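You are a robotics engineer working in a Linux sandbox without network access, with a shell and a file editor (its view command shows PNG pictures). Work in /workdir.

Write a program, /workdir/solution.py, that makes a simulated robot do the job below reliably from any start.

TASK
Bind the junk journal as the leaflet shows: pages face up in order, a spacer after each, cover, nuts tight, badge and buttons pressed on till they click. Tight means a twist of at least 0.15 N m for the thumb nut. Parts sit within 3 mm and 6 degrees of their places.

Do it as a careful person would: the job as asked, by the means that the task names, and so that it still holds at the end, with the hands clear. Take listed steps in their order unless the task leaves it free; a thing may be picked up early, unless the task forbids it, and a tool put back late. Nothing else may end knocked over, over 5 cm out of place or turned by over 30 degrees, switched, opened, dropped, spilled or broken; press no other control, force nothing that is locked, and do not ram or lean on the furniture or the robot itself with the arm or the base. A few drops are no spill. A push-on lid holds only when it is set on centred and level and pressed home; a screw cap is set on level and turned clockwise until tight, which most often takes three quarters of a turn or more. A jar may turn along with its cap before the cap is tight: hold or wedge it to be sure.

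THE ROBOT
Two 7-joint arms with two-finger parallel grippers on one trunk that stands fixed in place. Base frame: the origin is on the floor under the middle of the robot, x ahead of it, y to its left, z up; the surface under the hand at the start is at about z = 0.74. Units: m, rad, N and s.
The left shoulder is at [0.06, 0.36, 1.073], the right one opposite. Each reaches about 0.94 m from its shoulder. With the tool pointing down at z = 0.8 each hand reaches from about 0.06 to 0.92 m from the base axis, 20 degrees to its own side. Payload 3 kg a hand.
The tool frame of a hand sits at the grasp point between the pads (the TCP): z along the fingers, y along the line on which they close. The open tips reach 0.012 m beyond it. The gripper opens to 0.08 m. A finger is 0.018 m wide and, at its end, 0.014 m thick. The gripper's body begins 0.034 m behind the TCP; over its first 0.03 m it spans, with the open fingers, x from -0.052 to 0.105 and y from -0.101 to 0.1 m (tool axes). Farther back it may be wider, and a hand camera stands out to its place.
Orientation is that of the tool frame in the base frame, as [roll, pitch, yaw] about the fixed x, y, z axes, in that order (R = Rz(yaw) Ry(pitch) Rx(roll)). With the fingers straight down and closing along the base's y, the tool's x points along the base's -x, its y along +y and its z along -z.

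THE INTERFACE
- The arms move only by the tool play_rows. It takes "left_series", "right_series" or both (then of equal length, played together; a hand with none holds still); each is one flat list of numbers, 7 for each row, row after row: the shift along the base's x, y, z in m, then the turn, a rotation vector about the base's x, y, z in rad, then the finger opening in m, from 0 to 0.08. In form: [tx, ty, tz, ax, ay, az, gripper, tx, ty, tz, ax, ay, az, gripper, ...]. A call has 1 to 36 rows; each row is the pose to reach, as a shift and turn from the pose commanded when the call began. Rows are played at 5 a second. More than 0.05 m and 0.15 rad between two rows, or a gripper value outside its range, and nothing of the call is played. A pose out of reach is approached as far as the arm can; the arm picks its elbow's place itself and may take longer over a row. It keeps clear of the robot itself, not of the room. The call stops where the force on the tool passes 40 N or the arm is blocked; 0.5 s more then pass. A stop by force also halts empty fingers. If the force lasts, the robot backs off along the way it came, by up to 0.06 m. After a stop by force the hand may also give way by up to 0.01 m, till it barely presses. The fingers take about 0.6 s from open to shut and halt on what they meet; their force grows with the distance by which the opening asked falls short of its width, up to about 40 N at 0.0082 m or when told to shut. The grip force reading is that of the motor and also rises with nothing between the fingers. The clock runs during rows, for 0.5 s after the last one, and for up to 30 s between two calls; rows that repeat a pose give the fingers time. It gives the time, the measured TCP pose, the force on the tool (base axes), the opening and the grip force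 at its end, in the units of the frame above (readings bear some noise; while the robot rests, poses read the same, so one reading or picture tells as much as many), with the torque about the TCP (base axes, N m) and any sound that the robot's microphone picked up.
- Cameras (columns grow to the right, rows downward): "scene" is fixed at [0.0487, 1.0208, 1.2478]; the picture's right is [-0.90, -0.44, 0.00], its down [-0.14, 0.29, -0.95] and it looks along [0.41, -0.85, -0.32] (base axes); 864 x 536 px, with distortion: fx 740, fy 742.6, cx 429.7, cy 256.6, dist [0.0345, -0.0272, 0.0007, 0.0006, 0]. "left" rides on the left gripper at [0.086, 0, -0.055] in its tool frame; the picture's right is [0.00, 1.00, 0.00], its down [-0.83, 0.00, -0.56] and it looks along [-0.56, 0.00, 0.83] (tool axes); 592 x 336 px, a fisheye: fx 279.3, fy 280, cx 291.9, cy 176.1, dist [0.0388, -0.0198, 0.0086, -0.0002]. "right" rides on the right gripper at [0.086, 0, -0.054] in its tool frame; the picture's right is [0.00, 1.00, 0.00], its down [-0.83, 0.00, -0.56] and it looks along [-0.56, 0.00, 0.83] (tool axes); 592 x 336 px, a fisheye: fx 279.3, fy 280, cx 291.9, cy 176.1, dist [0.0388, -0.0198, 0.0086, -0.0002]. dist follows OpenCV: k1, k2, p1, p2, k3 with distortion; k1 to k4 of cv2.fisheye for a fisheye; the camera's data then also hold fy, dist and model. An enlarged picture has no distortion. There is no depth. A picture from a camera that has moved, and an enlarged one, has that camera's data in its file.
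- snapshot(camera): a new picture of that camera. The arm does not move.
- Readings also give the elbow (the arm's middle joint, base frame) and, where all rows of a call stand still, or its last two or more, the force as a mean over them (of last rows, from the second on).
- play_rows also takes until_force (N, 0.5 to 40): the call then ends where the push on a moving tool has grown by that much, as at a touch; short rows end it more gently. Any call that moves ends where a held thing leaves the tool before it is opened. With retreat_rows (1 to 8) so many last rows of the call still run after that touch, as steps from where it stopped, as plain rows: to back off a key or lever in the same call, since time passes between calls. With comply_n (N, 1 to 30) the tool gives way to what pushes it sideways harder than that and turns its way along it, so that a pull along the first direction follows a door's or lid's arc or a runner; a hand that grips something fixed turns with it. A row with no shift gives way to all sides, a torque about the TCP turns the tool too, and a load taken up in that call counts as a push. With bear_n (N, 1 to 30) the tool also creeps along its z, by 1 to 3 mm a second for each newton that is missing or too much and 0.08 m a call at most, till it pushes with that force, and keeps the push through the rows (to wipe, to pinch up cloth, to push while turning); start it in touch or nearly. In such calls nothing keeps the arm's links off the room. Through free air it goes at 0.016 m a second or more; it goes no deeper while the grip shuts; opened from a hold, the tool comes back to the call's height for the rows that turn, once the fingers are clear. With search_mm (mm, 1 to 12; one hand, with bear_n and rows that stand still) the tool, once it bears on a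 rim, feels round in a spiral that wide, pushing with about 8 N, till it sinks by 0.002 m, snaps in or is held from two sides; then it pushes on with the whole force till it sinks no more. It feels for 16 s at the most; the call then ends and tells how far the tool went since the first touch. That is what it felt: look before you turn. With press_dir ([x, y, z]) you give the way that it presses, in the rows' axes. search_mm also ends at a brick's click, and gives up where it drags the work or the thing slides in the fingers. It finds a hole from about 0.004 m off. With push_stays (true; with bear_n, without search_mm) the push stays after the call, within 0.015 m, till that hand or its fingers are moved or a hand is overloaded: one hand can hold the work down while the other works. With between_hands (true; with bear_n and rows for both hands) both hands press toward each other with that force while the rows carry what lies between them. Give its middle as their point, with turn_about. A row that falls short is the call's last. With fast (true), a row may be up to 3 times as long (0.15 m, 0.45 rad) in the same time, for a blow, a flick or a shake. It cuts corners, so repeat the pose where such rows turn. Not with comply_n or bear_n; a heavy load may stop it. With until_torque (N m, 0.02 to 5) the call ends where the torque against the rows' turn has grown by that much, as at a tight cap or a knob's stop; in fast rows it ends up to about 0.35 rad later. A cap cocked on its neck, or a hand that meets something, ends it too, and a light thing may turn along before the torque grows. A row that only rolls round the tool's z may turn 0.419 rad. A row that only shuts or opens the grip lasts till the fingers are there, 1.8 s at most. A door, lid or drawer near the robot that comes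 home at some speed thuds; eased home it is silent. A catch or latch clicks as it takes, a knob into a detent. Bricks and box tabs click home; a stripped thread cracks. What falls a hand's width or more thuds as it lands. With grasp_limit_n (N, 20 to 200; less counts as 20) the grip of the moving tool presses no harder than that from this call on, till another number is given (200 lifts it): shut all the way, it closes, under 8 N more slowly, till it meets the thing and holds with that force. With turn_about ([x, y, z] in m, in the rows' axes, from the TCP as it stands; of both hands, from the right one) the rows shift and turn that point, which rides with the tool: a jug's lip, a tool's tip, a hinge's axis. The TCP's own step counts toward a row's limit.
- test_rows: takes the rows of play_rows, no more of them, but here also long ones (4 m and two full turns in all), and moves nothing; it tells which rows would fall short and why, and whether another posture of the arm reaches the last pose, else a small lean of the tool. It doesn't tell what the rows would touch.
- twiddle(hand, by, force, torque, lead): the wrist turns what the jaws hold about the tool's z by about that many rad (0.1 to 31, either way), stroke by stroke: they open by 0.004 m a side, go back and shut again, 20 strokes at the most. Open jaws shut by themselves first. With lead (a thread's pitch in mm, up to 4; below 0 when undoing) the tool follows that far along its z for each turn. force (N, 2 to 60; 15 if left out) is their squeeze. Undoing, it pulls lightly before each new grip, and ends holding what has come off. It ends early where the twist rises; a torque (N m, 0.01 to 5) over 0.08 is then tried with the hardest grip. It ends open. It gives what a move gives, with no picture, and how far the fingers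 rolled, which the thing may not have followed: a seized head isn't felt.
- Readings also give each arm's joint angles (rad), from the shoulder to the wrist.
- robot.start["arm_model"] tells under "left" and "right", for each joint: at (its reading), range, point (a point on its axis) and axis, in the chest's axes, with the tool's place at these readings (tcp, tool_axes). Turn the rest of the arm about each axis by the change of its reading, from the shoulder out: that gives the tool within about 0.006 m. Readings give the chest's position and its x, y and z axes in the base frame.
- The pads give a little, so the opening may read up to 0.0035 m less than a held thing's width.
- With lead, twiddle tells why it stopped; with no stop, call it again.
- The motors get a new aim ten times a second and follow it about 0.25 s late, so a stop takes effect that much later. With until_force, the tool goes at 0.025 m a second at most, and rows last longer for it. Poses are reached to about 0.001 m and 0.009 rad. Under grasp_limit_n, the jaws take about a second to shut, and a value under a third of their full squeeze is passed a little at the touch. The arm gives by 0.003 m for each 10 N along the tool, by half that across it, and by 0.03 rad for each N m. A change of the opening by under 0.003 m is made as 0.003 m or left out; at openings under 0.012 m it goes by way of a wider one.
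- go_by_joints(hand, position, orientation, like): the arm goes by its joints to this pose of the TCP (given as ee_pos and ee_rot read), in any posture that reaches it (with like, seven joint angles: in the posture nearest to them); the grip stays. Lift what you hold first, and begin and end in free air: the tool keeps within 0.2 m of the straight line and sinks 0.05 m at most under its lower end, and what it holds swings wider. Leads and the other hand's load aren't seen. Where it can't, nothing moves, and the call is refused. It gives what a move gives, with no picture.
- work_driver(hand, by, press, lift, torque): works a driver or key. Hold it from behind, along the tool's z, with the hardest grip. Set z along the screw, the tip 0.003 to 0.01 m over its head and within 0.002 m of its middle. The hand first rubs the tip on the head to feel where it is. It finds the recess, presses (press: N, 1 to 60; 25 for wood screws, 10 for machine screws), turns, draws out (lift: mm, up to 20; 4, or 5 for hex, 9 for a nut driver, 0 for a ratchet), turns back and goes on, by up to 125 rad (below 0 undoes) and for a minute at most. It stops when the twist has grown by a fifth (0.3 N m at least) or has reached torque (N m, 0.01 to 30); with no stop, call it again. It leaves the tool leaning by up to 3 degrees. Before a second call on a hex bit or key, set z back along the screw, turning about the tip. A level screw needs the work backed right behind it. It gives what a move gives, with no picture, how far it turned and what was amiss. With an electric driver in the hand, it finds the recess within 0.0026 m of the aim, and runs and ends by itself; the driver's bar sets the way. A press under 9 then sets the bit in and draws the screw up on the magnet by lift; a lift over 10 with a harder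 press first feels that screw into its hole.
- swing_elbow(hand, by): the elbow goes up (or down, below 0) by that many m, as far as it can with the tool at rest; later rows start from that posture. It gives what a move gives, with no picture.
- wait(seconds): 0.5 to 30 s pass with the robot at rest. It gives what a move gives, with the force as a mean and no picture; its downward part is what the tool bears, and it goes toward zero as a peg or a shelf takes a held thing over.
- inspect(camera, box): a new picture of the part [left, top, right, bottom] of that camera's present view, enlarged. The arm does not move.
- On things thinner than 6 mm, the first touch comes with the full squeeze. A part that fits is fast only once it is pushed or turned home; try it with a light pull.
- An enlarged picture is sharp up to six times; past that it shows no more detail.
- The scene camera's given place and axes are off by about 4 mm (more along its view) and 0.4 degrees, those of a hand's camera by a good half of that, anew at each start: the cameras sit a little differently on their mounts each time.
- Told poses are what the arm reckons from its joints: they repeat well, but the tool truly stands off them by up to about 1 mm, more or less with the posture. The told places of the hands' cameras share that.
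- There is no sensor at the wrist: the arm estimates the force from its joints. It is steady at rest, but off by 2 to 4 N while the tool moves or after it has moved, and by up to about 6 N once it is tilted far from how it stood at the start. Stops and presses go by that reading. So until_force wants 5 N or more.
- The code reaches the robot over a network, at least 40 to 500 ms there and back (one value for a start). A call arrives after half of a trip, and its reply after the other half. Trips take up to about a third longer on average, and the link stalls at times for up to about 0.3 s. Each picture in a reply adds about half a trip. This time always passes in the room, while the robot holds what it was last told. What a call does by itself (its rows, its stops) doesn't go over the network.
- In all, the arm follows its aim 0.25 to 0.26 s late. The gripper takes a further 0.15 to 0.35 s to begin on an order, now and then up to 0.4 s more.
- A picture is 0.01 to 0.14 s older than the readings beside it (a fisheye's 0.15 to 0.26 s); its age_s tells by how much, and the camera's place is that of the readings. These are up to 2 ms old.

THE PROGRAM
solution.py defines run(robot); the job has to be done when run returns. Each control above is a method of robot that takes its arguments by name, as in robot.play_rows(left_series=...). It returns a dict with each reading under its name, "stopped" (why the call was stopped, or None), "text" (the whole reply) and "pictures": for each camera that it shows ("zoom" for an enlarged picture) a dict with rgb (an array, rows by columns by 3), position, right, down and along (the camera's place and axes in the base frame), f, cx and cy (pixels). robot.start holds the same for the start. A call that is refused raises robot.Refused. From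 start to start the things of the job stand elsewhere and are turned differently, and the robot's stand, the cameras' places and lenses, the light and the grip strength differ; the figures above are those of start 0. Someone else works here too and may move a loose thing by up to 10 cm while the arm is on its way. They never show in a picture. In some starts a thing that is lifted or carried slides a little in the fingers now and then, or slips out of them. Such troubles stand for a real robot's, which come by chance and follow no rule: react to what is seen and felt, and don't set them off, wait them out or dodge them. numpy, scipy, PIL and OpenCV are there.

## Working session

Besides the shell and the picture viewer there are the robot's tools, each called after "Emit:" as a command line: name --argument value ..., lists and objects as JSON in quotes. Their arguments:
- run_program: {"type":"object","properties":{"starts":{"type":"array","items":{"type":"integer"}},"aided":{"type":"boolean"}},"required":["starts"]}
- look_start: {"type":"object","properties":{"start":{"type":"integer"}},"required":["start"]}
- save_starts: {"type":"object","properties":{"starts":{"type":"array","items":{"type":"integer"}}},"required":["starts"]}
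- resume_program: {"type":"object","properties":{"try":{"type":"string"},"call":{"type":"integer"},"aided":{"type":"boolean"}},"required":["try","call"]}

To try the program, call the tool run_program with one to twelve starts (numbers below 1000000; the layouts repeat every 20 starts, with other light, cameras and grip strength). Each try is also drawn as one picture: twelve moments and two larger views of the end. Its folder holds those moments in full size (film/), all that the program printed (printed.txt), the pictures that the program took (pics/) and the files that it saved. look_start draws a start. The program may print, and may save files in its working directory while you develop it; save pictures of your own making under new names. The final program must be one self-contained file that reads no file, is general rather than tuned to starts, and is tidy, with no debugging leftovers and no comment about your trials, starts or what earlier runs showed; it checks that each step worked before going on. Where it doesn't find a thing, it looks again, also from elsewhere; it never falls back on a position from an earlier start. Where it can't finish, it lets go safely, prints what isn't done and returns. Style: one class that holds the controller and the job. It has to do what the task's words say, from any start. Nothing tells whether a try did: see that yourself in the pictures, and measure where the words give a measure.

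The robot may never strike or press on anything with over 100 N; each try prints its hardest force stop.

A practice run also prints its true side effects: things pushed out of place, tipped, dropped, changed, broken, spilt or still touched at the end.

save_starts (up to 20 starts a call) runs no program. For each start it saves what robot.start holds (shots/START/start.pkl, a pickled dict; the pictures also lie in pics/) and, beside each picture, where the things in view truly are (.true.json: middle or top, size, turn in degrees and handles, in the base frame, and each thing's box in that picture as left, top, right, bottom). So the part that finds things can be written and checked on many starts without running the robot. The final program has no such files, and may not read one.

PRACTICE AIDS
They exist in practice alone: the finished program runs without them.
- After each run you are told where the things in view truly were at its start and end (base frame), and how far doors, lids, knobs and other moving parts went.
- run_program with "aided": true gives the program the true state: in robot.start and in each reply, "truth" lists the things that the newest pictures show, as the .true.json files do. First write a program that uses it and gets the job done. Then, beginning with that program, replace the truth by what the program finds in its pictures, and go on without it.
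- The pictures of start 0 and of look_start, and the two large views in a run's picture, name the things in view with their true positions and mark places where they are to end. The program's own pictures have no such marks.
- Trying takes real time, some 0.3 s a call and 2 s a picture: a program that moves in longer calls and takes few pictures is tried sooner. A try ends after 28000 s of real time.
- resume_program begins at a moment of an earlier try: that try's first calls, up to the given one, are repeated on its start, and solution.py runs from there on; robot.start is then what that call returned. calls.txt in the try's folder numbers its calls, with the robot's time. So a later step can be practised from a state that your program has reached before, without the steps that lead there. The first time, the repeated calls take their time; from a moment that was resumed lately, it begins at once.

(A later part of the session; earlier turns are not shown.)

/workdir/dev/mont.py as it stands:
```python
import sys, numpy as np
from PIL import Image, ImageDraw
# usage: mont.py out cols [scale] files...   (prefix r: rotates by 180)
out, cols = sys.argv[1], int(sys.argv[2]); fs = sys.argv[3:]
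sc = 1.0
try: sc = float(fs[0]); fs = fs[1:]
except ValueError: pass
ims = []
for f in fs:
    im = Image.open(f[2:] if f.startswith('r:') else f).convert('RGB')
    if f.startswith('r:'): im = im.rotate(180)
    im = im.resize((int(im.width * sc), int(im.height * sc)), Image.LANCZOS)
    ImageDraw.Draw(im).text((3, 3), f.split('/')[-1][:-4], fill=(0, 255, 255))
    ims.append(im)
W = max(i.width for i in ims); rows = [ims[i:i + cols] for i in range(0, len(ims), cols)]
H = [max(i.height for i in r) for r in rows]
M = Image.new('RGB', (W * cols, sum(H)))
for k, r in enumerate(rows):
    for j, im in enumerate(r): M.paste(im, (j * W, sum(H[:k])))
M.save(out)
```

View /workdir/dev/v.png

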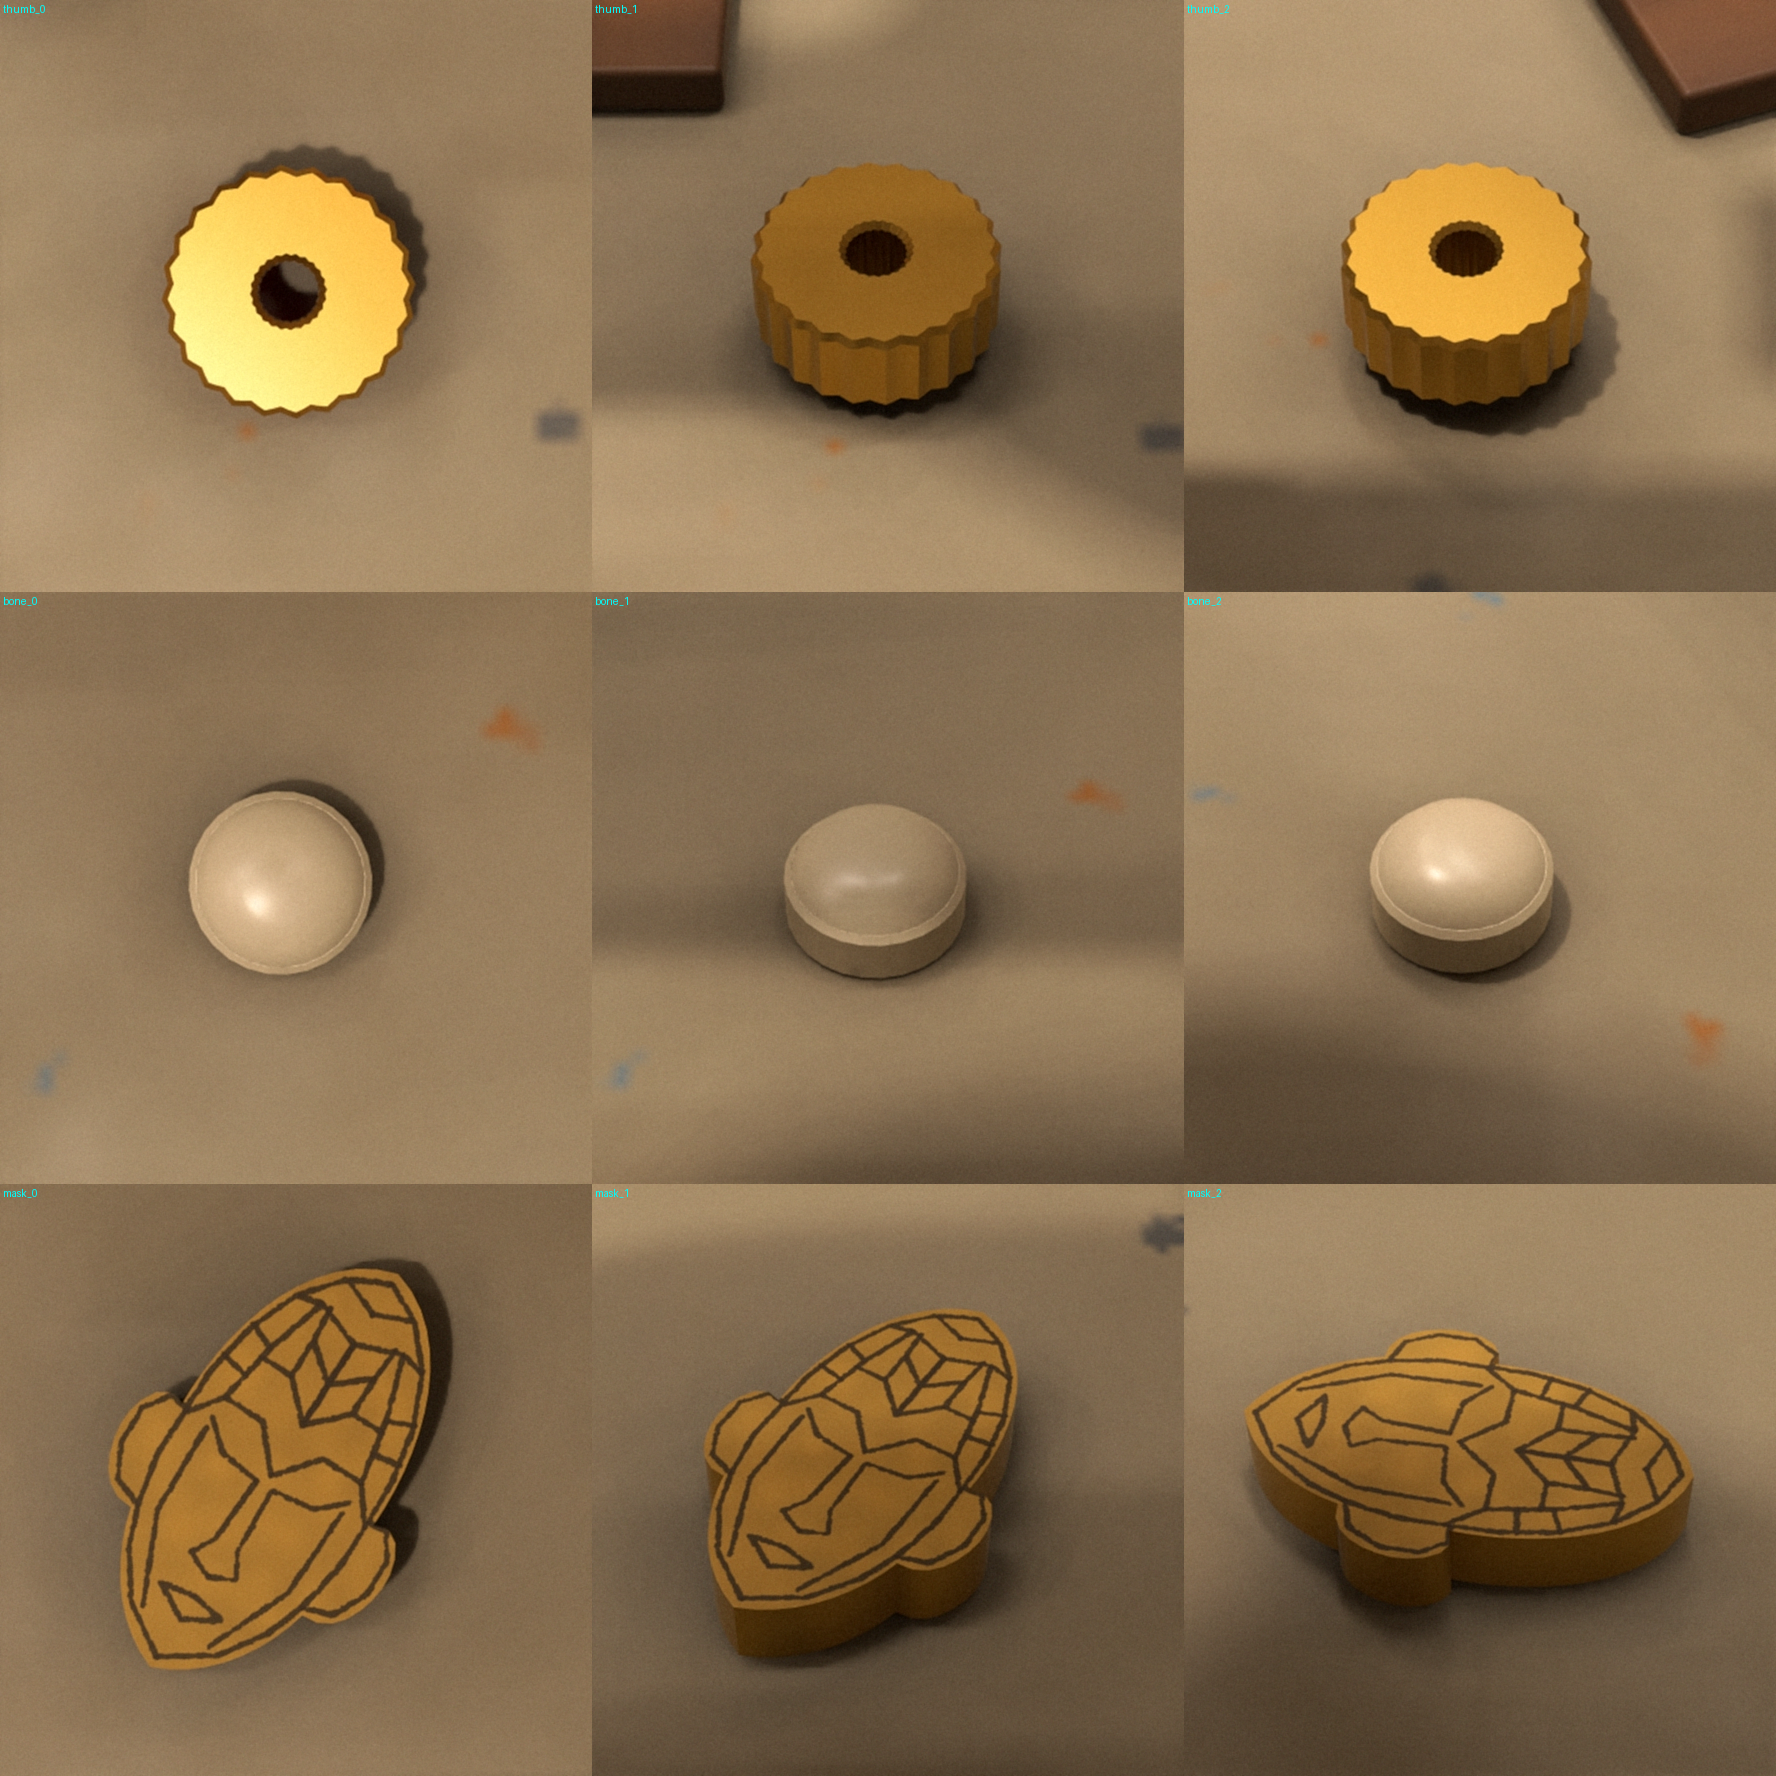

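View /workdir/dev/v2.png

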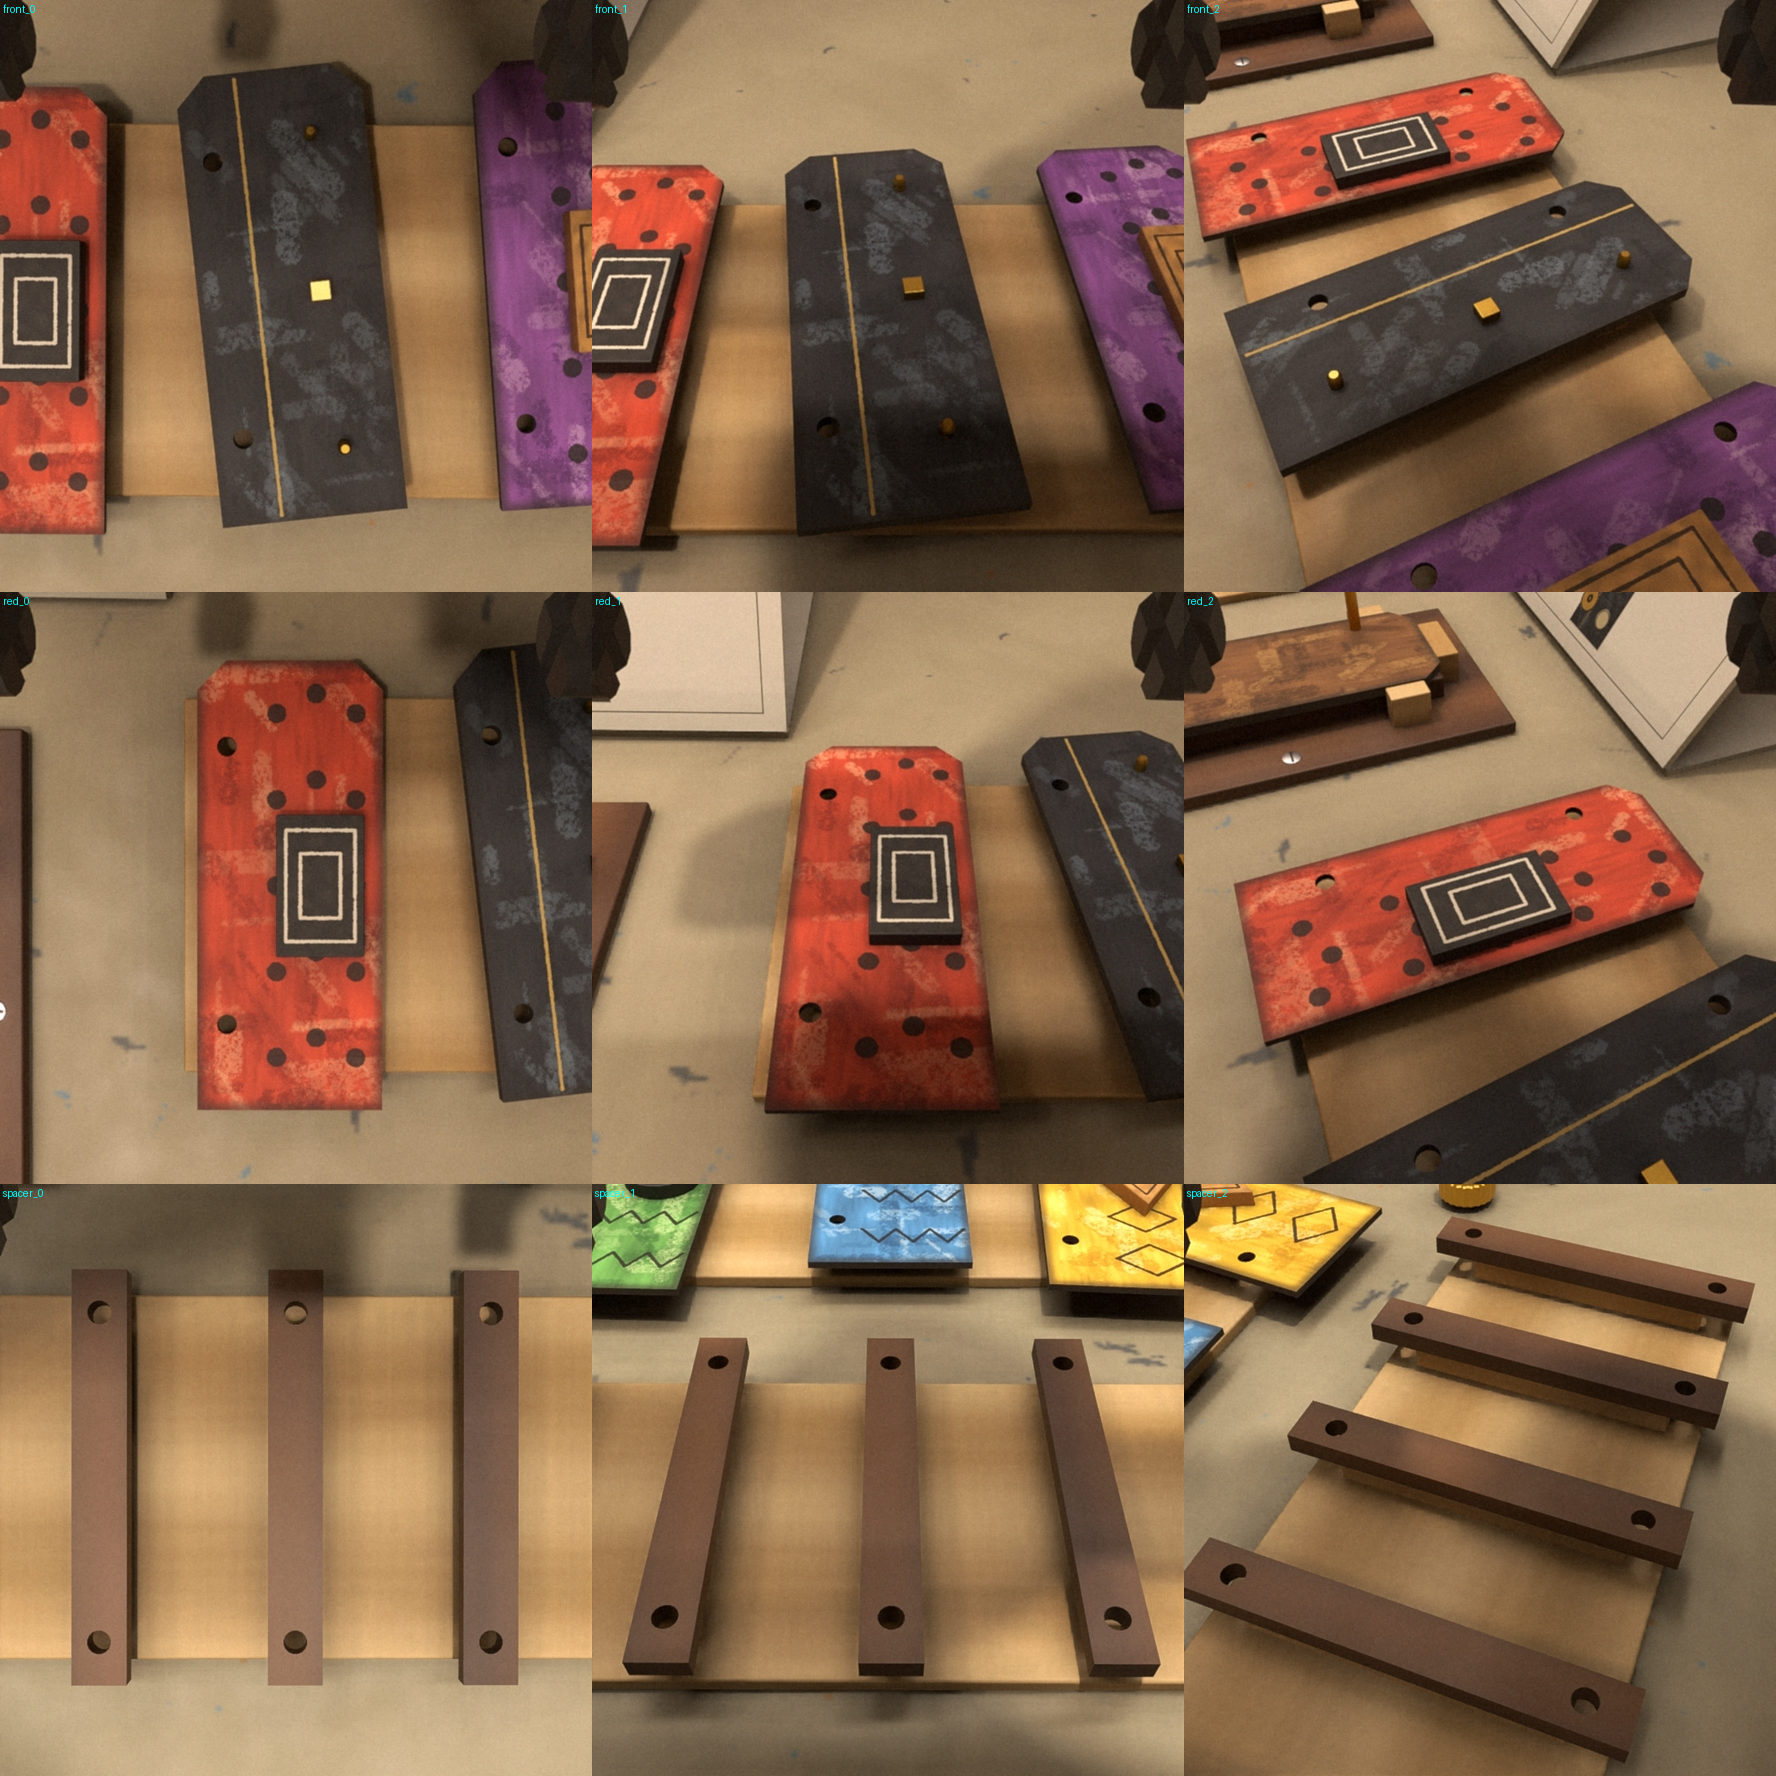

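```bash
cd /workdir; P=runs/004_start0/png; python3 dev/mont.py dev/v.png 3 r:$P/jig_right0.png r:$P/jig_right1.png r:$P/jig_right4.png r:$P/jig_left7.png r:$P/post0_0.png r:$P/post0_1.png; python3 -c "
import cv2, scipy, numpy; print(cv2.__version__, scipy.__version__, numpy.__version__, cv2.SIFT_create())"; ls runs/004_start0/pics | head -20
```

```text
4.12.0 1.16.1 2.3.5 < cv2.SIFT 0x7f3b2bda17d0>
000_left.json
000_left.png
000_right.json
000_right.png
000_scene.json
000_scene.png
003_zoom.json
003_zoom.png
006_zoom.json
006_zoom.png
008_zoom.json
008_zoom.png
011_zoom.json
011_zoom.png
013_zoom.json
013_zoom.png
015_zoom.json
015_zoom.png
018_zoom.json
018_zoom.png
```

View /workdir/dev/v.png

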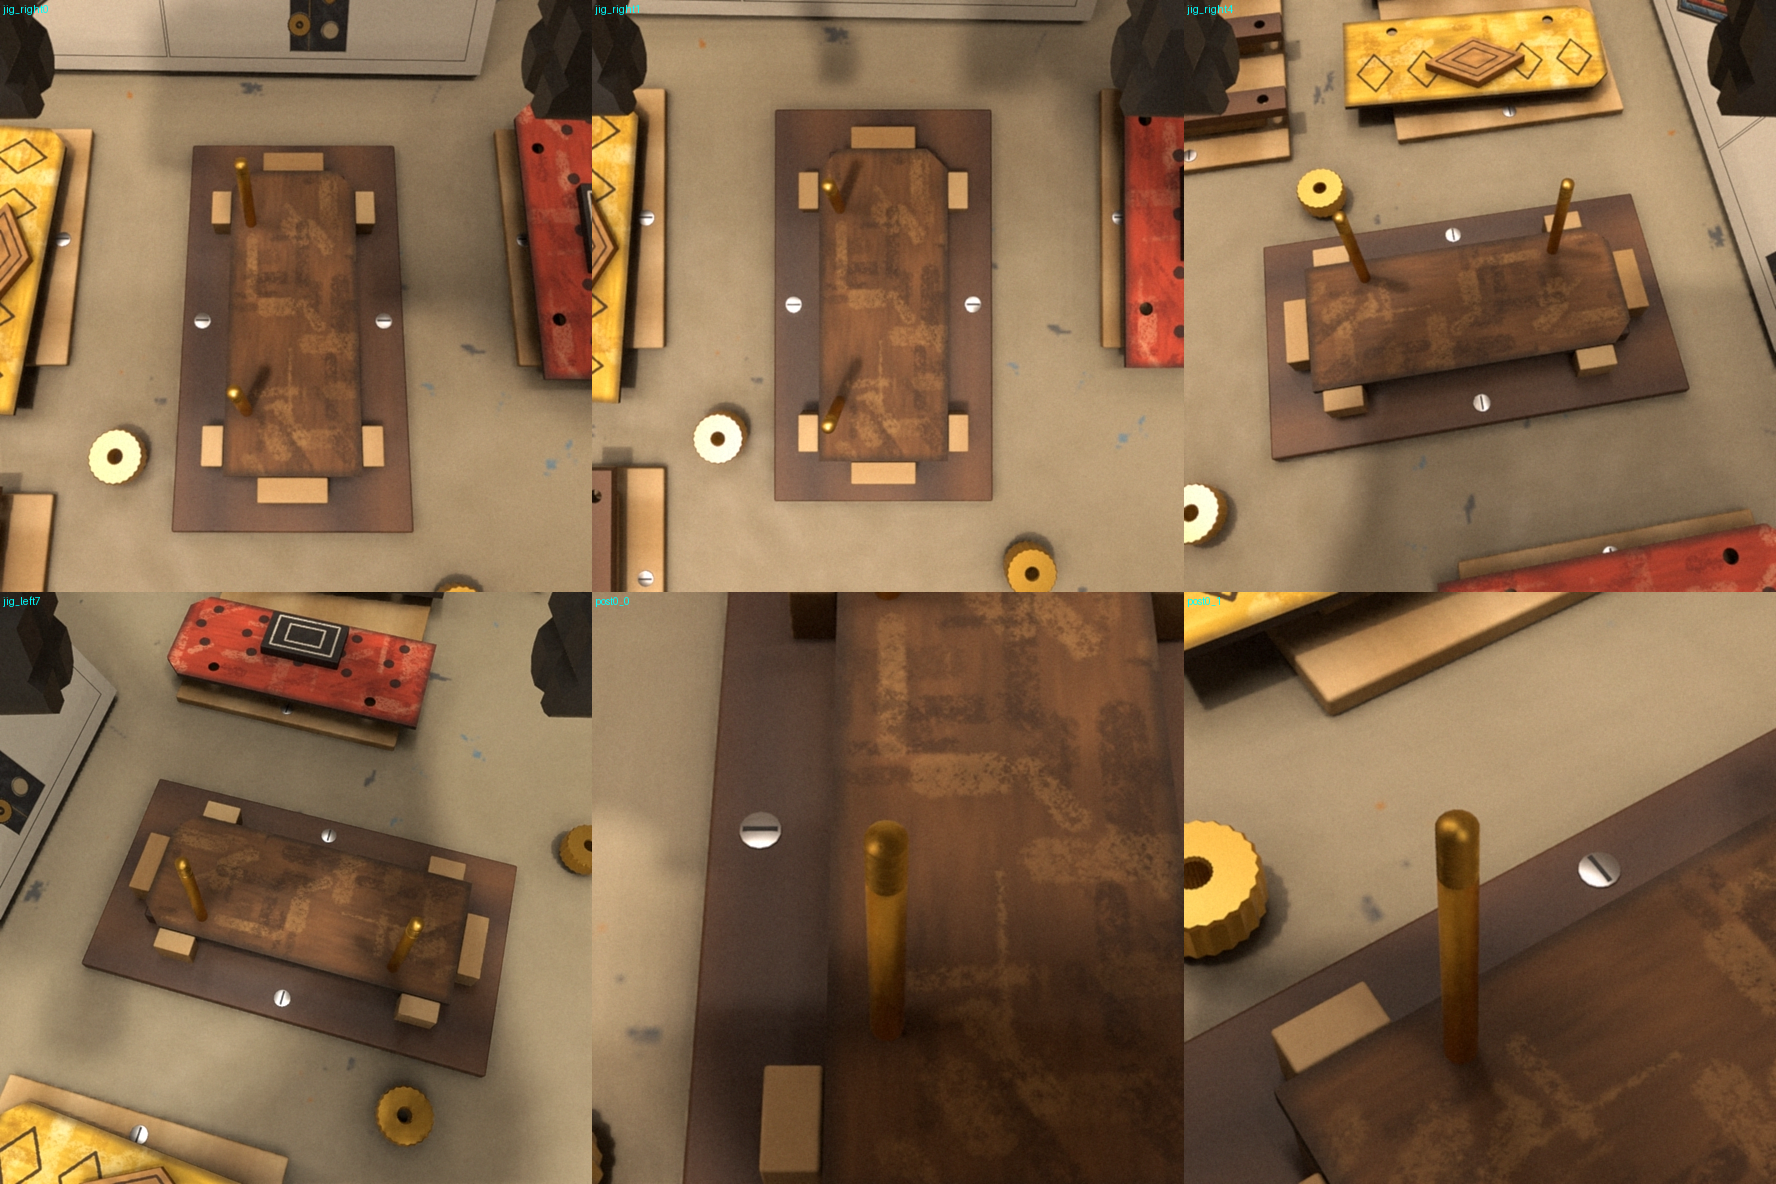

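```bash
cd /workdir; cat > dev/ba.py <<'EOF'
import pickle, glob, numpy as np, cv2, sys
from scipy.spatial.transform import Rotation as Rot
from scipy.optimize import least_squares
from scipy.sparse import lil_matrix
D = 'runs/004_start0/'
def load(n):
    r = pickle.load(open(D + n + '.pkl', 'rb')); p = r['pictures']['zoom']
    A = np.array([p['right'], p['down'], p['along']]).T; u, s, vt = np.linalg.svd(A)
    return dict(n=n, R=u @ vt, p=np.array(p['position']), f=p['f'], c=np.array([p['cx'], p['cy']]), rgb=p['rgb'], h=r['hand'], pose=r['pose'])
def proj(v, P):
    q = (P - v['p']) @ v['R']; return v['c'] + v['f'] * q[..., :2] / q[..., 2:]
def ortho(v, x0, x1, y0, y1, z, res):
    xs = np.arange(x1, x0, -res); ys = np.arange(y1, y0, -res)
    X, Y = np.meshgrid(xs, ys, indexing='ij'); uv = proj(v, np.stack([X, Y, np.full_like(X, z)], -1)).astype(np.float32)
    return cv2.remap(v['rgb'], uv[..., 0], uv[..., 1], cv2.INTER_CUBIC), uv
if __name__ == '__main__':
    V = [load(f'jig_{h}{k}') for h in ('right', 'left') for k in range(10)] + [load(f'post{j}_{k}') for j in (0, 1) for k in range(3)]
    sift = cv2.SIFT_create(contrastThreshold=0.012)
    F = []
    for v in V:
        o, uv = ortho(v, 0.5, 0.77, -0.19, 0.1, 0.758, 0.0004)
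        m = ((uv > 5) & (uv < 586)).all(-1).astype(np.uint8)
        k, d = sift.detectAndCompute(cv2.cvtColor(o, cv2.COLOR_RGB2GRAY), cv2.erode(m, np.ones((9, 9))))
        q = np.array([a.pt for a in k], np.float32)
        F.append((q, d, np.c_[cv2.remap(uv[..., 0], q[:, :1], q[:, 1:], 1), cv2.remap(uv[..., 1], q[:, :1], q[:, 1:], 1)]))
    par = {}
    def find(a):
        while par.setdefault(a, a) != a: a = par[a]
        return a
    bf = cv2.BFMatcher()
    for i in range(len(V)):
        for j in range(i):
            for m, n in bf.knnMatch(F[i][1], F[j][1], k=2):
                if m.distance < 0.6 * n.distance and np.linalg.norm(F[i][0][m.queryIdx] - F[j][0][m.trainIdx]) < 50:
                    par[find((i, m.queryIdx))] = find((j, m.trainIdx))
    tr = {}
    for a in list(par): tr.setdefault(find(a), []).append(a)
    tr = [t for t in tr.values() if len({a[0] for a in t}) == len(t) >= 5]
    print(len(tr), 'tracks', sum(map(len, tr)))
    obs = [(k, i, F[i][2][j]) for k, t in enumerate(tr) for i, j in t]
    K = np.array([o[0] for o in obs]); I = np.array([o[1] for o in obs]); U = np.array([o[2] for o in obs])
    P0 = np.zeros((len(tr), 3))
    for k, t in enumerate(tr):
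        A = np.zeros((3, 3)); b = np.zeros(3)
        for i, j in t:
            d = V[i]['R'] @ np.r_[(F[i][2][j] - V[i]['c']) / V[i]['f'], 1]; d /= np.linalg.norm(d); M = np.eye(3) - np.outer(d, d); A += M; b += M @ V[i]['p']
        P0[k] = np.linalg.solve(A, b)
    R0 = np.array([v['R'] for v in V]); p0 = np.array([v['p'] for v in V]); f = np.array([v['f'] for v in V]); c = np.array([v['c'] for v in V]); H = np.array([v['h'] == 'left' for v in V]).astype(int)
    n = len(V)
    def cams(x):
        X = x[:12].reshape(2, 6)[H] * 1e-3; E = x[12:12 + 6 * n].reshape(n, 6) * 1e-3
        return Rot.from_rotvec(E[:, 3:]).as_matrix() @ R0 @ Rot.from_rotvec(X[:, 3:]).as_matrix(), p0 + np.einsum('nij,nj->ni', R0, X[:, :3]) + E[:, :3]
    def res(x):
        R, p = cams(x); P = P0 + x[12 + 6 * n:].reshape(-1, 3) * 1e-3
        q = np.einsum('ni,nij->nj', P[K] - p[I], R[I]); e = (c[I] + f[I, None] * q[:, :2] / q[:, 2:] - U) / 0.3
        e = e / (1 + (e**2).sum(1, keepdims=True) / 4)**0.25
        return np.r_[e.ravel(), x[:12] / 3, (x[12:12 + 6 * n].reshape(n, 6) / [.3, .3, .3, .5, .5, .5]).ravel()]
    N = 12 + 6 * n + 3 * len(tr); S = lil_matrix((2 * len(obs) + 12 + 6 * n, N))
    for m, (k, i, _) in enumerate(obs):
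        for r in (2 * m, 2 * m + 1):
            S[r, 6 * H[i]:6 * H[i] + 6] = 1; S[r, 12 + 6 * i:18 + 6 * i] = 1; S[r, 12 + 6 * n + 3 * k:15 + 6 * n + 3 * k] = 1
    for m in range(12 + 6 * n): S[2 * len(obs) + m, m] = 1
    from scipy.optimize._numdiff import approx_derivative
    from scipy.sparse.linalg import spsolve
    x = np.zeros(N)
    for it in range(40):
        J = approx_derivative(res, x, sparsity=S, method='2-point', abs_step=1e-4); r = res(x)
        x -= 0.7 * spsolve((J.T @ J).tocsc(), J.T @ r)
    np.set_printoptions(precision=2, suppress=True, linewidth=150)
    print(np.median(np.abs(res(x)[:2 * len(obs)])) * .3); print(x[:12].reshape(2, 6))
    for v, e in zip(V, x[12:12 + 6 * n].reshape(n, 6)): print(v['n'], e, (I == V.index(v) if False else 0))
    R, p = cams(x); P = P0 + x[12 + 6 * n:].reshape(-1, 3) * 1e-3
    pickle.dump(({v['n']: (R[i], p[i]) for i, v in enumerate(V)}, x[:12].reshape(2, 6), P), open('dev/ba.pkl', 'wb'))
    on = (abs(P[:, 0] - .635) < .06) & (abs(P[:, 1] + .05) < .022); print(np.median(P[on, 2]), np.histogram(P[:, 2], np.arange(.736, .77, .001)))
EOF
time python3 dev/ba.py
```

```text
1018 tracks 8704
0.12789103660939324
[[-0.9   0.3  -0.65  2.6   0.44 -1.79]
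 [ 1.22  0.4  -2.53 -1.09 -2.82 -2.76]]
jig_right0 [-0.15  0.07  0.24  0.42 -0.06  0.07] 0
jig_right1 [-0.01  0.03 -0.54  0.33  0.13 -0.06] 0
jig_right2 [ 0.04  0.17  0.06  0.06 -0.31 -0.13] 0
jig_right3 [ 0.02  0.42  0.08  0.02 -0.25  0.08] 0
jig_right4 [ 0.44  0.47  0.   -0.06 -0.43  0.05] 0
jig_right5 [-0.1   0.44  0.06  0.21 -0.14 -0.23] 0
jig_right6 [-0.29  0.14  0.28  0.21 -0.04 -0.35] 0
jig_right7 [-0.22  0.36  0.05  0.39  0.21  0.18] 0
jig_right8 [-0.32  0.19 -0.25  0.33  0.29  0.32] 0
jig_right9 [-0.2   0.01  0.02  0.16 -0.1   0.47] 0
jig_left0 [ 0.07 -0.42  0.03  0.17  0.13 -0.19] 0
jig_left1 [-0.18 -0.3   0.26 -0.55 -0.06 -0.19] 0
jig_left2 [ 0.12 -0.07  0.21 -0.21 -0.6   0.57] 0
jig_left3 [-0.2  -0.3  -0.02 -0.08  0.18  0.37] 0
jig_left4 [-0.03 -0.76  0.31 -0.5   0.02  0.4 ] 0
jig_left5 [-0.25 -0.45  0.11 -0.31  0.53 -0.66] 0
jig_left6 [ 0.49 -0.03 -0.06  0.19 -0.05 -0.27] 0
jig_left7 [ 0.63 -0.14 -0.22  0.47 -0.46 -0.21] 0
jig_left8 [ 0.76 -0.28 -0.86 -1.41 -0.1  -0.1 ] 0
jig_left9 [ 0.05 -0.15  0.31  0.07 -0.07  0.53] 0
post0_0 [-0.09  0.07  0.25  0.01 -0.15 -0.63] 0
post0_1 [ 0.47  0.28 -0.07  0.27 -0.06  0.44] 0
post0_2 [-0.18  0.36  0.35 -0.29  0.3  -0.06] 0
post1_0 [ 0.07  0.02 -0.19 -0.05  0.12 -0.06] 0
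post1_1 [ 0.2   0.3  -0.19  0.11  0.03 -0.19] 0
post1_2 [-0.53  0.16 -0.06  0.17  0.36 -0.19] 0
0.7600875314424981 (array([  0,   1,   1,  16,  28,   4,   1,   7,   4,   2,   8,   1,   1,   0,   0,   4,   4,   1,   4,  12, 408,  24,  16, 126, 279,  10,  52,   1,
         0,   0,   0,   0,   2,   0]), array([0.74, 0.74, 0.74, 0.74, 0.74, 0.74, 0.74, 0.74, 0.74, 0.74, 0.75, 0.75, 0.75, 0.75, 0.75, 0.75, 0.75, 0.75, 0.75, 0.76, 0.76, 0.76, 0.76,
       0.76, 0.76, 0.76, 0.76, 0.76, 0.76, 0.77, 0.77, 0.77, 0.77, 0.77, 0.77]))
real	0m24.894s
user	0m38.001s
sys	0m0.854s
```

```bash
cd /workdir; cat > dev/geo.py <<'EOF'
import sys; sys.path.insert(0, 'dev')
from ba import *
from scipy.ndimage import map_coordinates
cams, X, _ = pickle.load(open('dev/ba.pkl', 'rb'))
def view(n):
    v = load(n)
    if n in cams: v['R'], v['p'] = cams[n]
    else:
        x = X[int(v['h'] == 'left')] * 1e-3
        v['p'] = v['p'] + v['R'] @ x[:3]; v['R'] = v['R'] @ Rot.from_rotvec(x[3:]).as_matrix()
    v['img'] = cv2.GaussianBlur(v['rgb'].astype(np.float32), (0, 0), 0.7)
    return v
def measure(v, P, T, rng):
    u = proj(v, P); t = proj(v, P + 1e-4 * T) - u; t /= np.linalg.norm(t, axis=1, keepdims=True); n = np.c_[-t[:, 1], t[:, 0]]
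    s = np.arange(-rng - 1, rng + 1.01, 0.5)
    prof = 0
    for a in (-2, -1, 0, 1, 2):
        g = (u[:, None] + a * t[:, None] + s[None, :, None] * n[:, None]).astype(np.float32)
        prof = prof + cv2.remap(v['img'], g[..., 0], g[..., 1], cv2.INTER_LINEAR) / 5
    G = np.linalg.norm(prof[:, 2:] - prof[:, :-2], axis=2); s = s[1:-1]
    k = np.argmax(G[:, 1:-1], 1) + 1; i = np.arange(len(P)); a, b, c = G[i, k - 1], G[i, k], G[i, k + 1]
    ok = (b >= a) & (b >= c) & (b > 3) & (u > 5).all(1) & (u < 586).all(1)
    d = s[k] + 0.25 * (a - c) / np.minimum(a - 2 * b + c, -1e-6)
    return u + d[:, None] * n, n, ok
def poly(pts, z, k=10, closed=True):
    pts = np.array(pts, float); P = []; T = []
    for a, b in zip(pts, np.roll(pts, -1, 0)) if closed else zip(pts[:-1], pts[1:]):
        for s in np.linspace(0.15, 0.85, k): P.append([*(a + s * (b - a)), z]); T.append([*((b - a) / np.linalg.norm(b - a)), 0])
    return np.array(P), np.array(T)
def rect(cx, cy, a, b, z, k=10): return poly([(cx - a, cy - b), (cx + a, cy - b), (cx + a, cy + b), (cx - a, cy + b)], z, k)
def circ(cx, cy, r, z, k=24):
    a = np.arange(k) * 2 * np.pi / k
    return np.c_[cx + r * np.cos(a), cy + r * np.sin(a), np.full(k, z)], np.c_[-np.sin(a), np.cos(a), 0 * a]
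def cat(*L): return np.vstack([l[0] for l in L]), np.vstack([l[1] for l in L])
def fit(V, model, par, rngs=(8, 5, 3, 2, 2), fixed=(), draw=None):
    names = [k for k in par if k not in fixed]; x = np.array([par[k] for k in names], float)
    def pts(x, v):
        q = {**par, **dict(zip(names, x))}; P, T = model(q, v); Rm = Rot.from_euler('z', q.get('yaw', 0), degrees=True).as_matrix()
        return (P @ Rm.T + [q['x'], q['y'], 740]) * 1e-3, T @ Rm.T
    for rng in rngs:
        M = [measure(v, *pts(x, v), rng) for v in V]
        f = lambda x: np.concatenate([((proj(v, pts(x, v)[0]) - m[0]) * m[1]).sum(1)[m[2]] for v, m in zip(V, M)])
        x = least_squares(f, x, loss='cauchy', f_scale=max(0.4, rng / 5), diff_step=None).x
    print({k: round(float(a), 2) for k, a in zip(names, x)}, 'med', round(float(np.median(np.abs(f(x)))), 2))
    if draw:
        ims = []
        for v in V[:3]:
            im = v['rgb'].copy()
            for u in proj(v, pts(x, v)[0]): cv2.circle(im, tuple((u * 8).round().astype(int)), 6, (0, 255, 255), -1, cv2.LINE_AA, 3)
            ims.append(im[::-1, ::-1, ::-1])
        cv2.imwrite(draw, np.hstack(ims))
    return {**par, **dict(zip(names, x))}
if __name__ == '__main__':
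    V = [view(f'jig_{h}{k}') for h in ('right', 'left') for k in range(10)]
    def blocks(q, v):
        return cat(*[rect(a * q['sx'], b * q['sy'], q['sa'], q['sb'], q['z'], 5) for a in (-1, 1) for b in (-1, 1)], *[rect(a * q['ex'], 0, q['ea'], q['eb'], q['z'], 5) for a in (-1, 1)])
    q = fit(V, blocks, dict(x=635, y=-50, yaw=0, sx=53, sy=33.5, sa=8, sb=4.5, ex=73.5, ea=4.5, eb=14, z=18), draw='dev/v.png')
    fit(V, lambda q, v: rect(0, 0, q['a'], q['b'], q['z']), dict(x=635, y=-50, yaw=0, a=90, b=50, z=6))
    fit(V, lambda q, v: cat(circ(0, q['s'], q['r'], q['z']), circ(0, -q['s'], q['r'], q['z'])), dict(x=635, y=-50, yaw=0, s=41, r=3.7, z=6.5))
    def posts(q, v):
        L = []
        for a in (-1, 1):
            c = np.array([q['x'] + a * q['d'], q['y'], 740 + q['top']]); d = v['p'] * 1e3 - c; d /= np.linalg.norm(d)
            e = np.cross([0, 0, 1], d); e /= np.linalg.norm(e); up = np.cross(d, e); c0 = np.array([a * q['d'], 0, q['top']])
            for s in (-1, 1):
                zs = np.linspace(-35, -2, 12); L.append((c0 + s * q['r'] * e + zs[:, None] * [0, 0, 1], np.tile([0, 0, 1.], (12, 1))))
            an = np.linspace(0.2, np.pi - 0.2, 12)[:, None]; L.append((c0 + q['r'] * (np.cos(an) * e + np.sin(an) * up), -np.sin(an) * e + np.cos(an) * up))
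        return cat(*L)
    for top in (70, 73, 76): fit(V + [view(f'post{j}_{k}') for j in (0, 1) for k in range(3)], posts, dict(x=635, y=-31, d=42, r=2.25, top=top), draw='dev/v2.png')
EOF
python3 dev/geo.py; python3 dev/mont.py dev/v.png 1 dev/v.png dev/v2.png
```

```text
{'x': 632.21, 'y': -49.32, 'yaw': -0.02, 'sx': 50.31, 'sy': 32.72, 'sa': 6.12, 'sb': 4.2, 'ex': 73.23, 'ea': 6.1, 'eb': 13.91, 'z': 19.33} med 0.1
{'x': 630.79, 'y': -49.34, 'yaw': -0.03, 'a': 90.05, 'b': 50.08, 'z': 5.12} med 0.09
{'x': 630.69, 'y': -49.31, 'yaw': 0.0, 's': 40.95, 'r': 3.52, 'z': 6.48} med 0.14
{'x': 633.29, 'y': -30.92, 'd': 40.57, 'r': 1.3, 'top': 73.98} med 0.79
{'x': 633.66, 'y': -31.69, 'd': 41.96, 'r': 0.66, 'top': 80.95} med 0.84
{'x': 633.95, 'y': -31.24, 'd': 41.47, 'r': 1.11, 'top': 79.65} med 0.81
```

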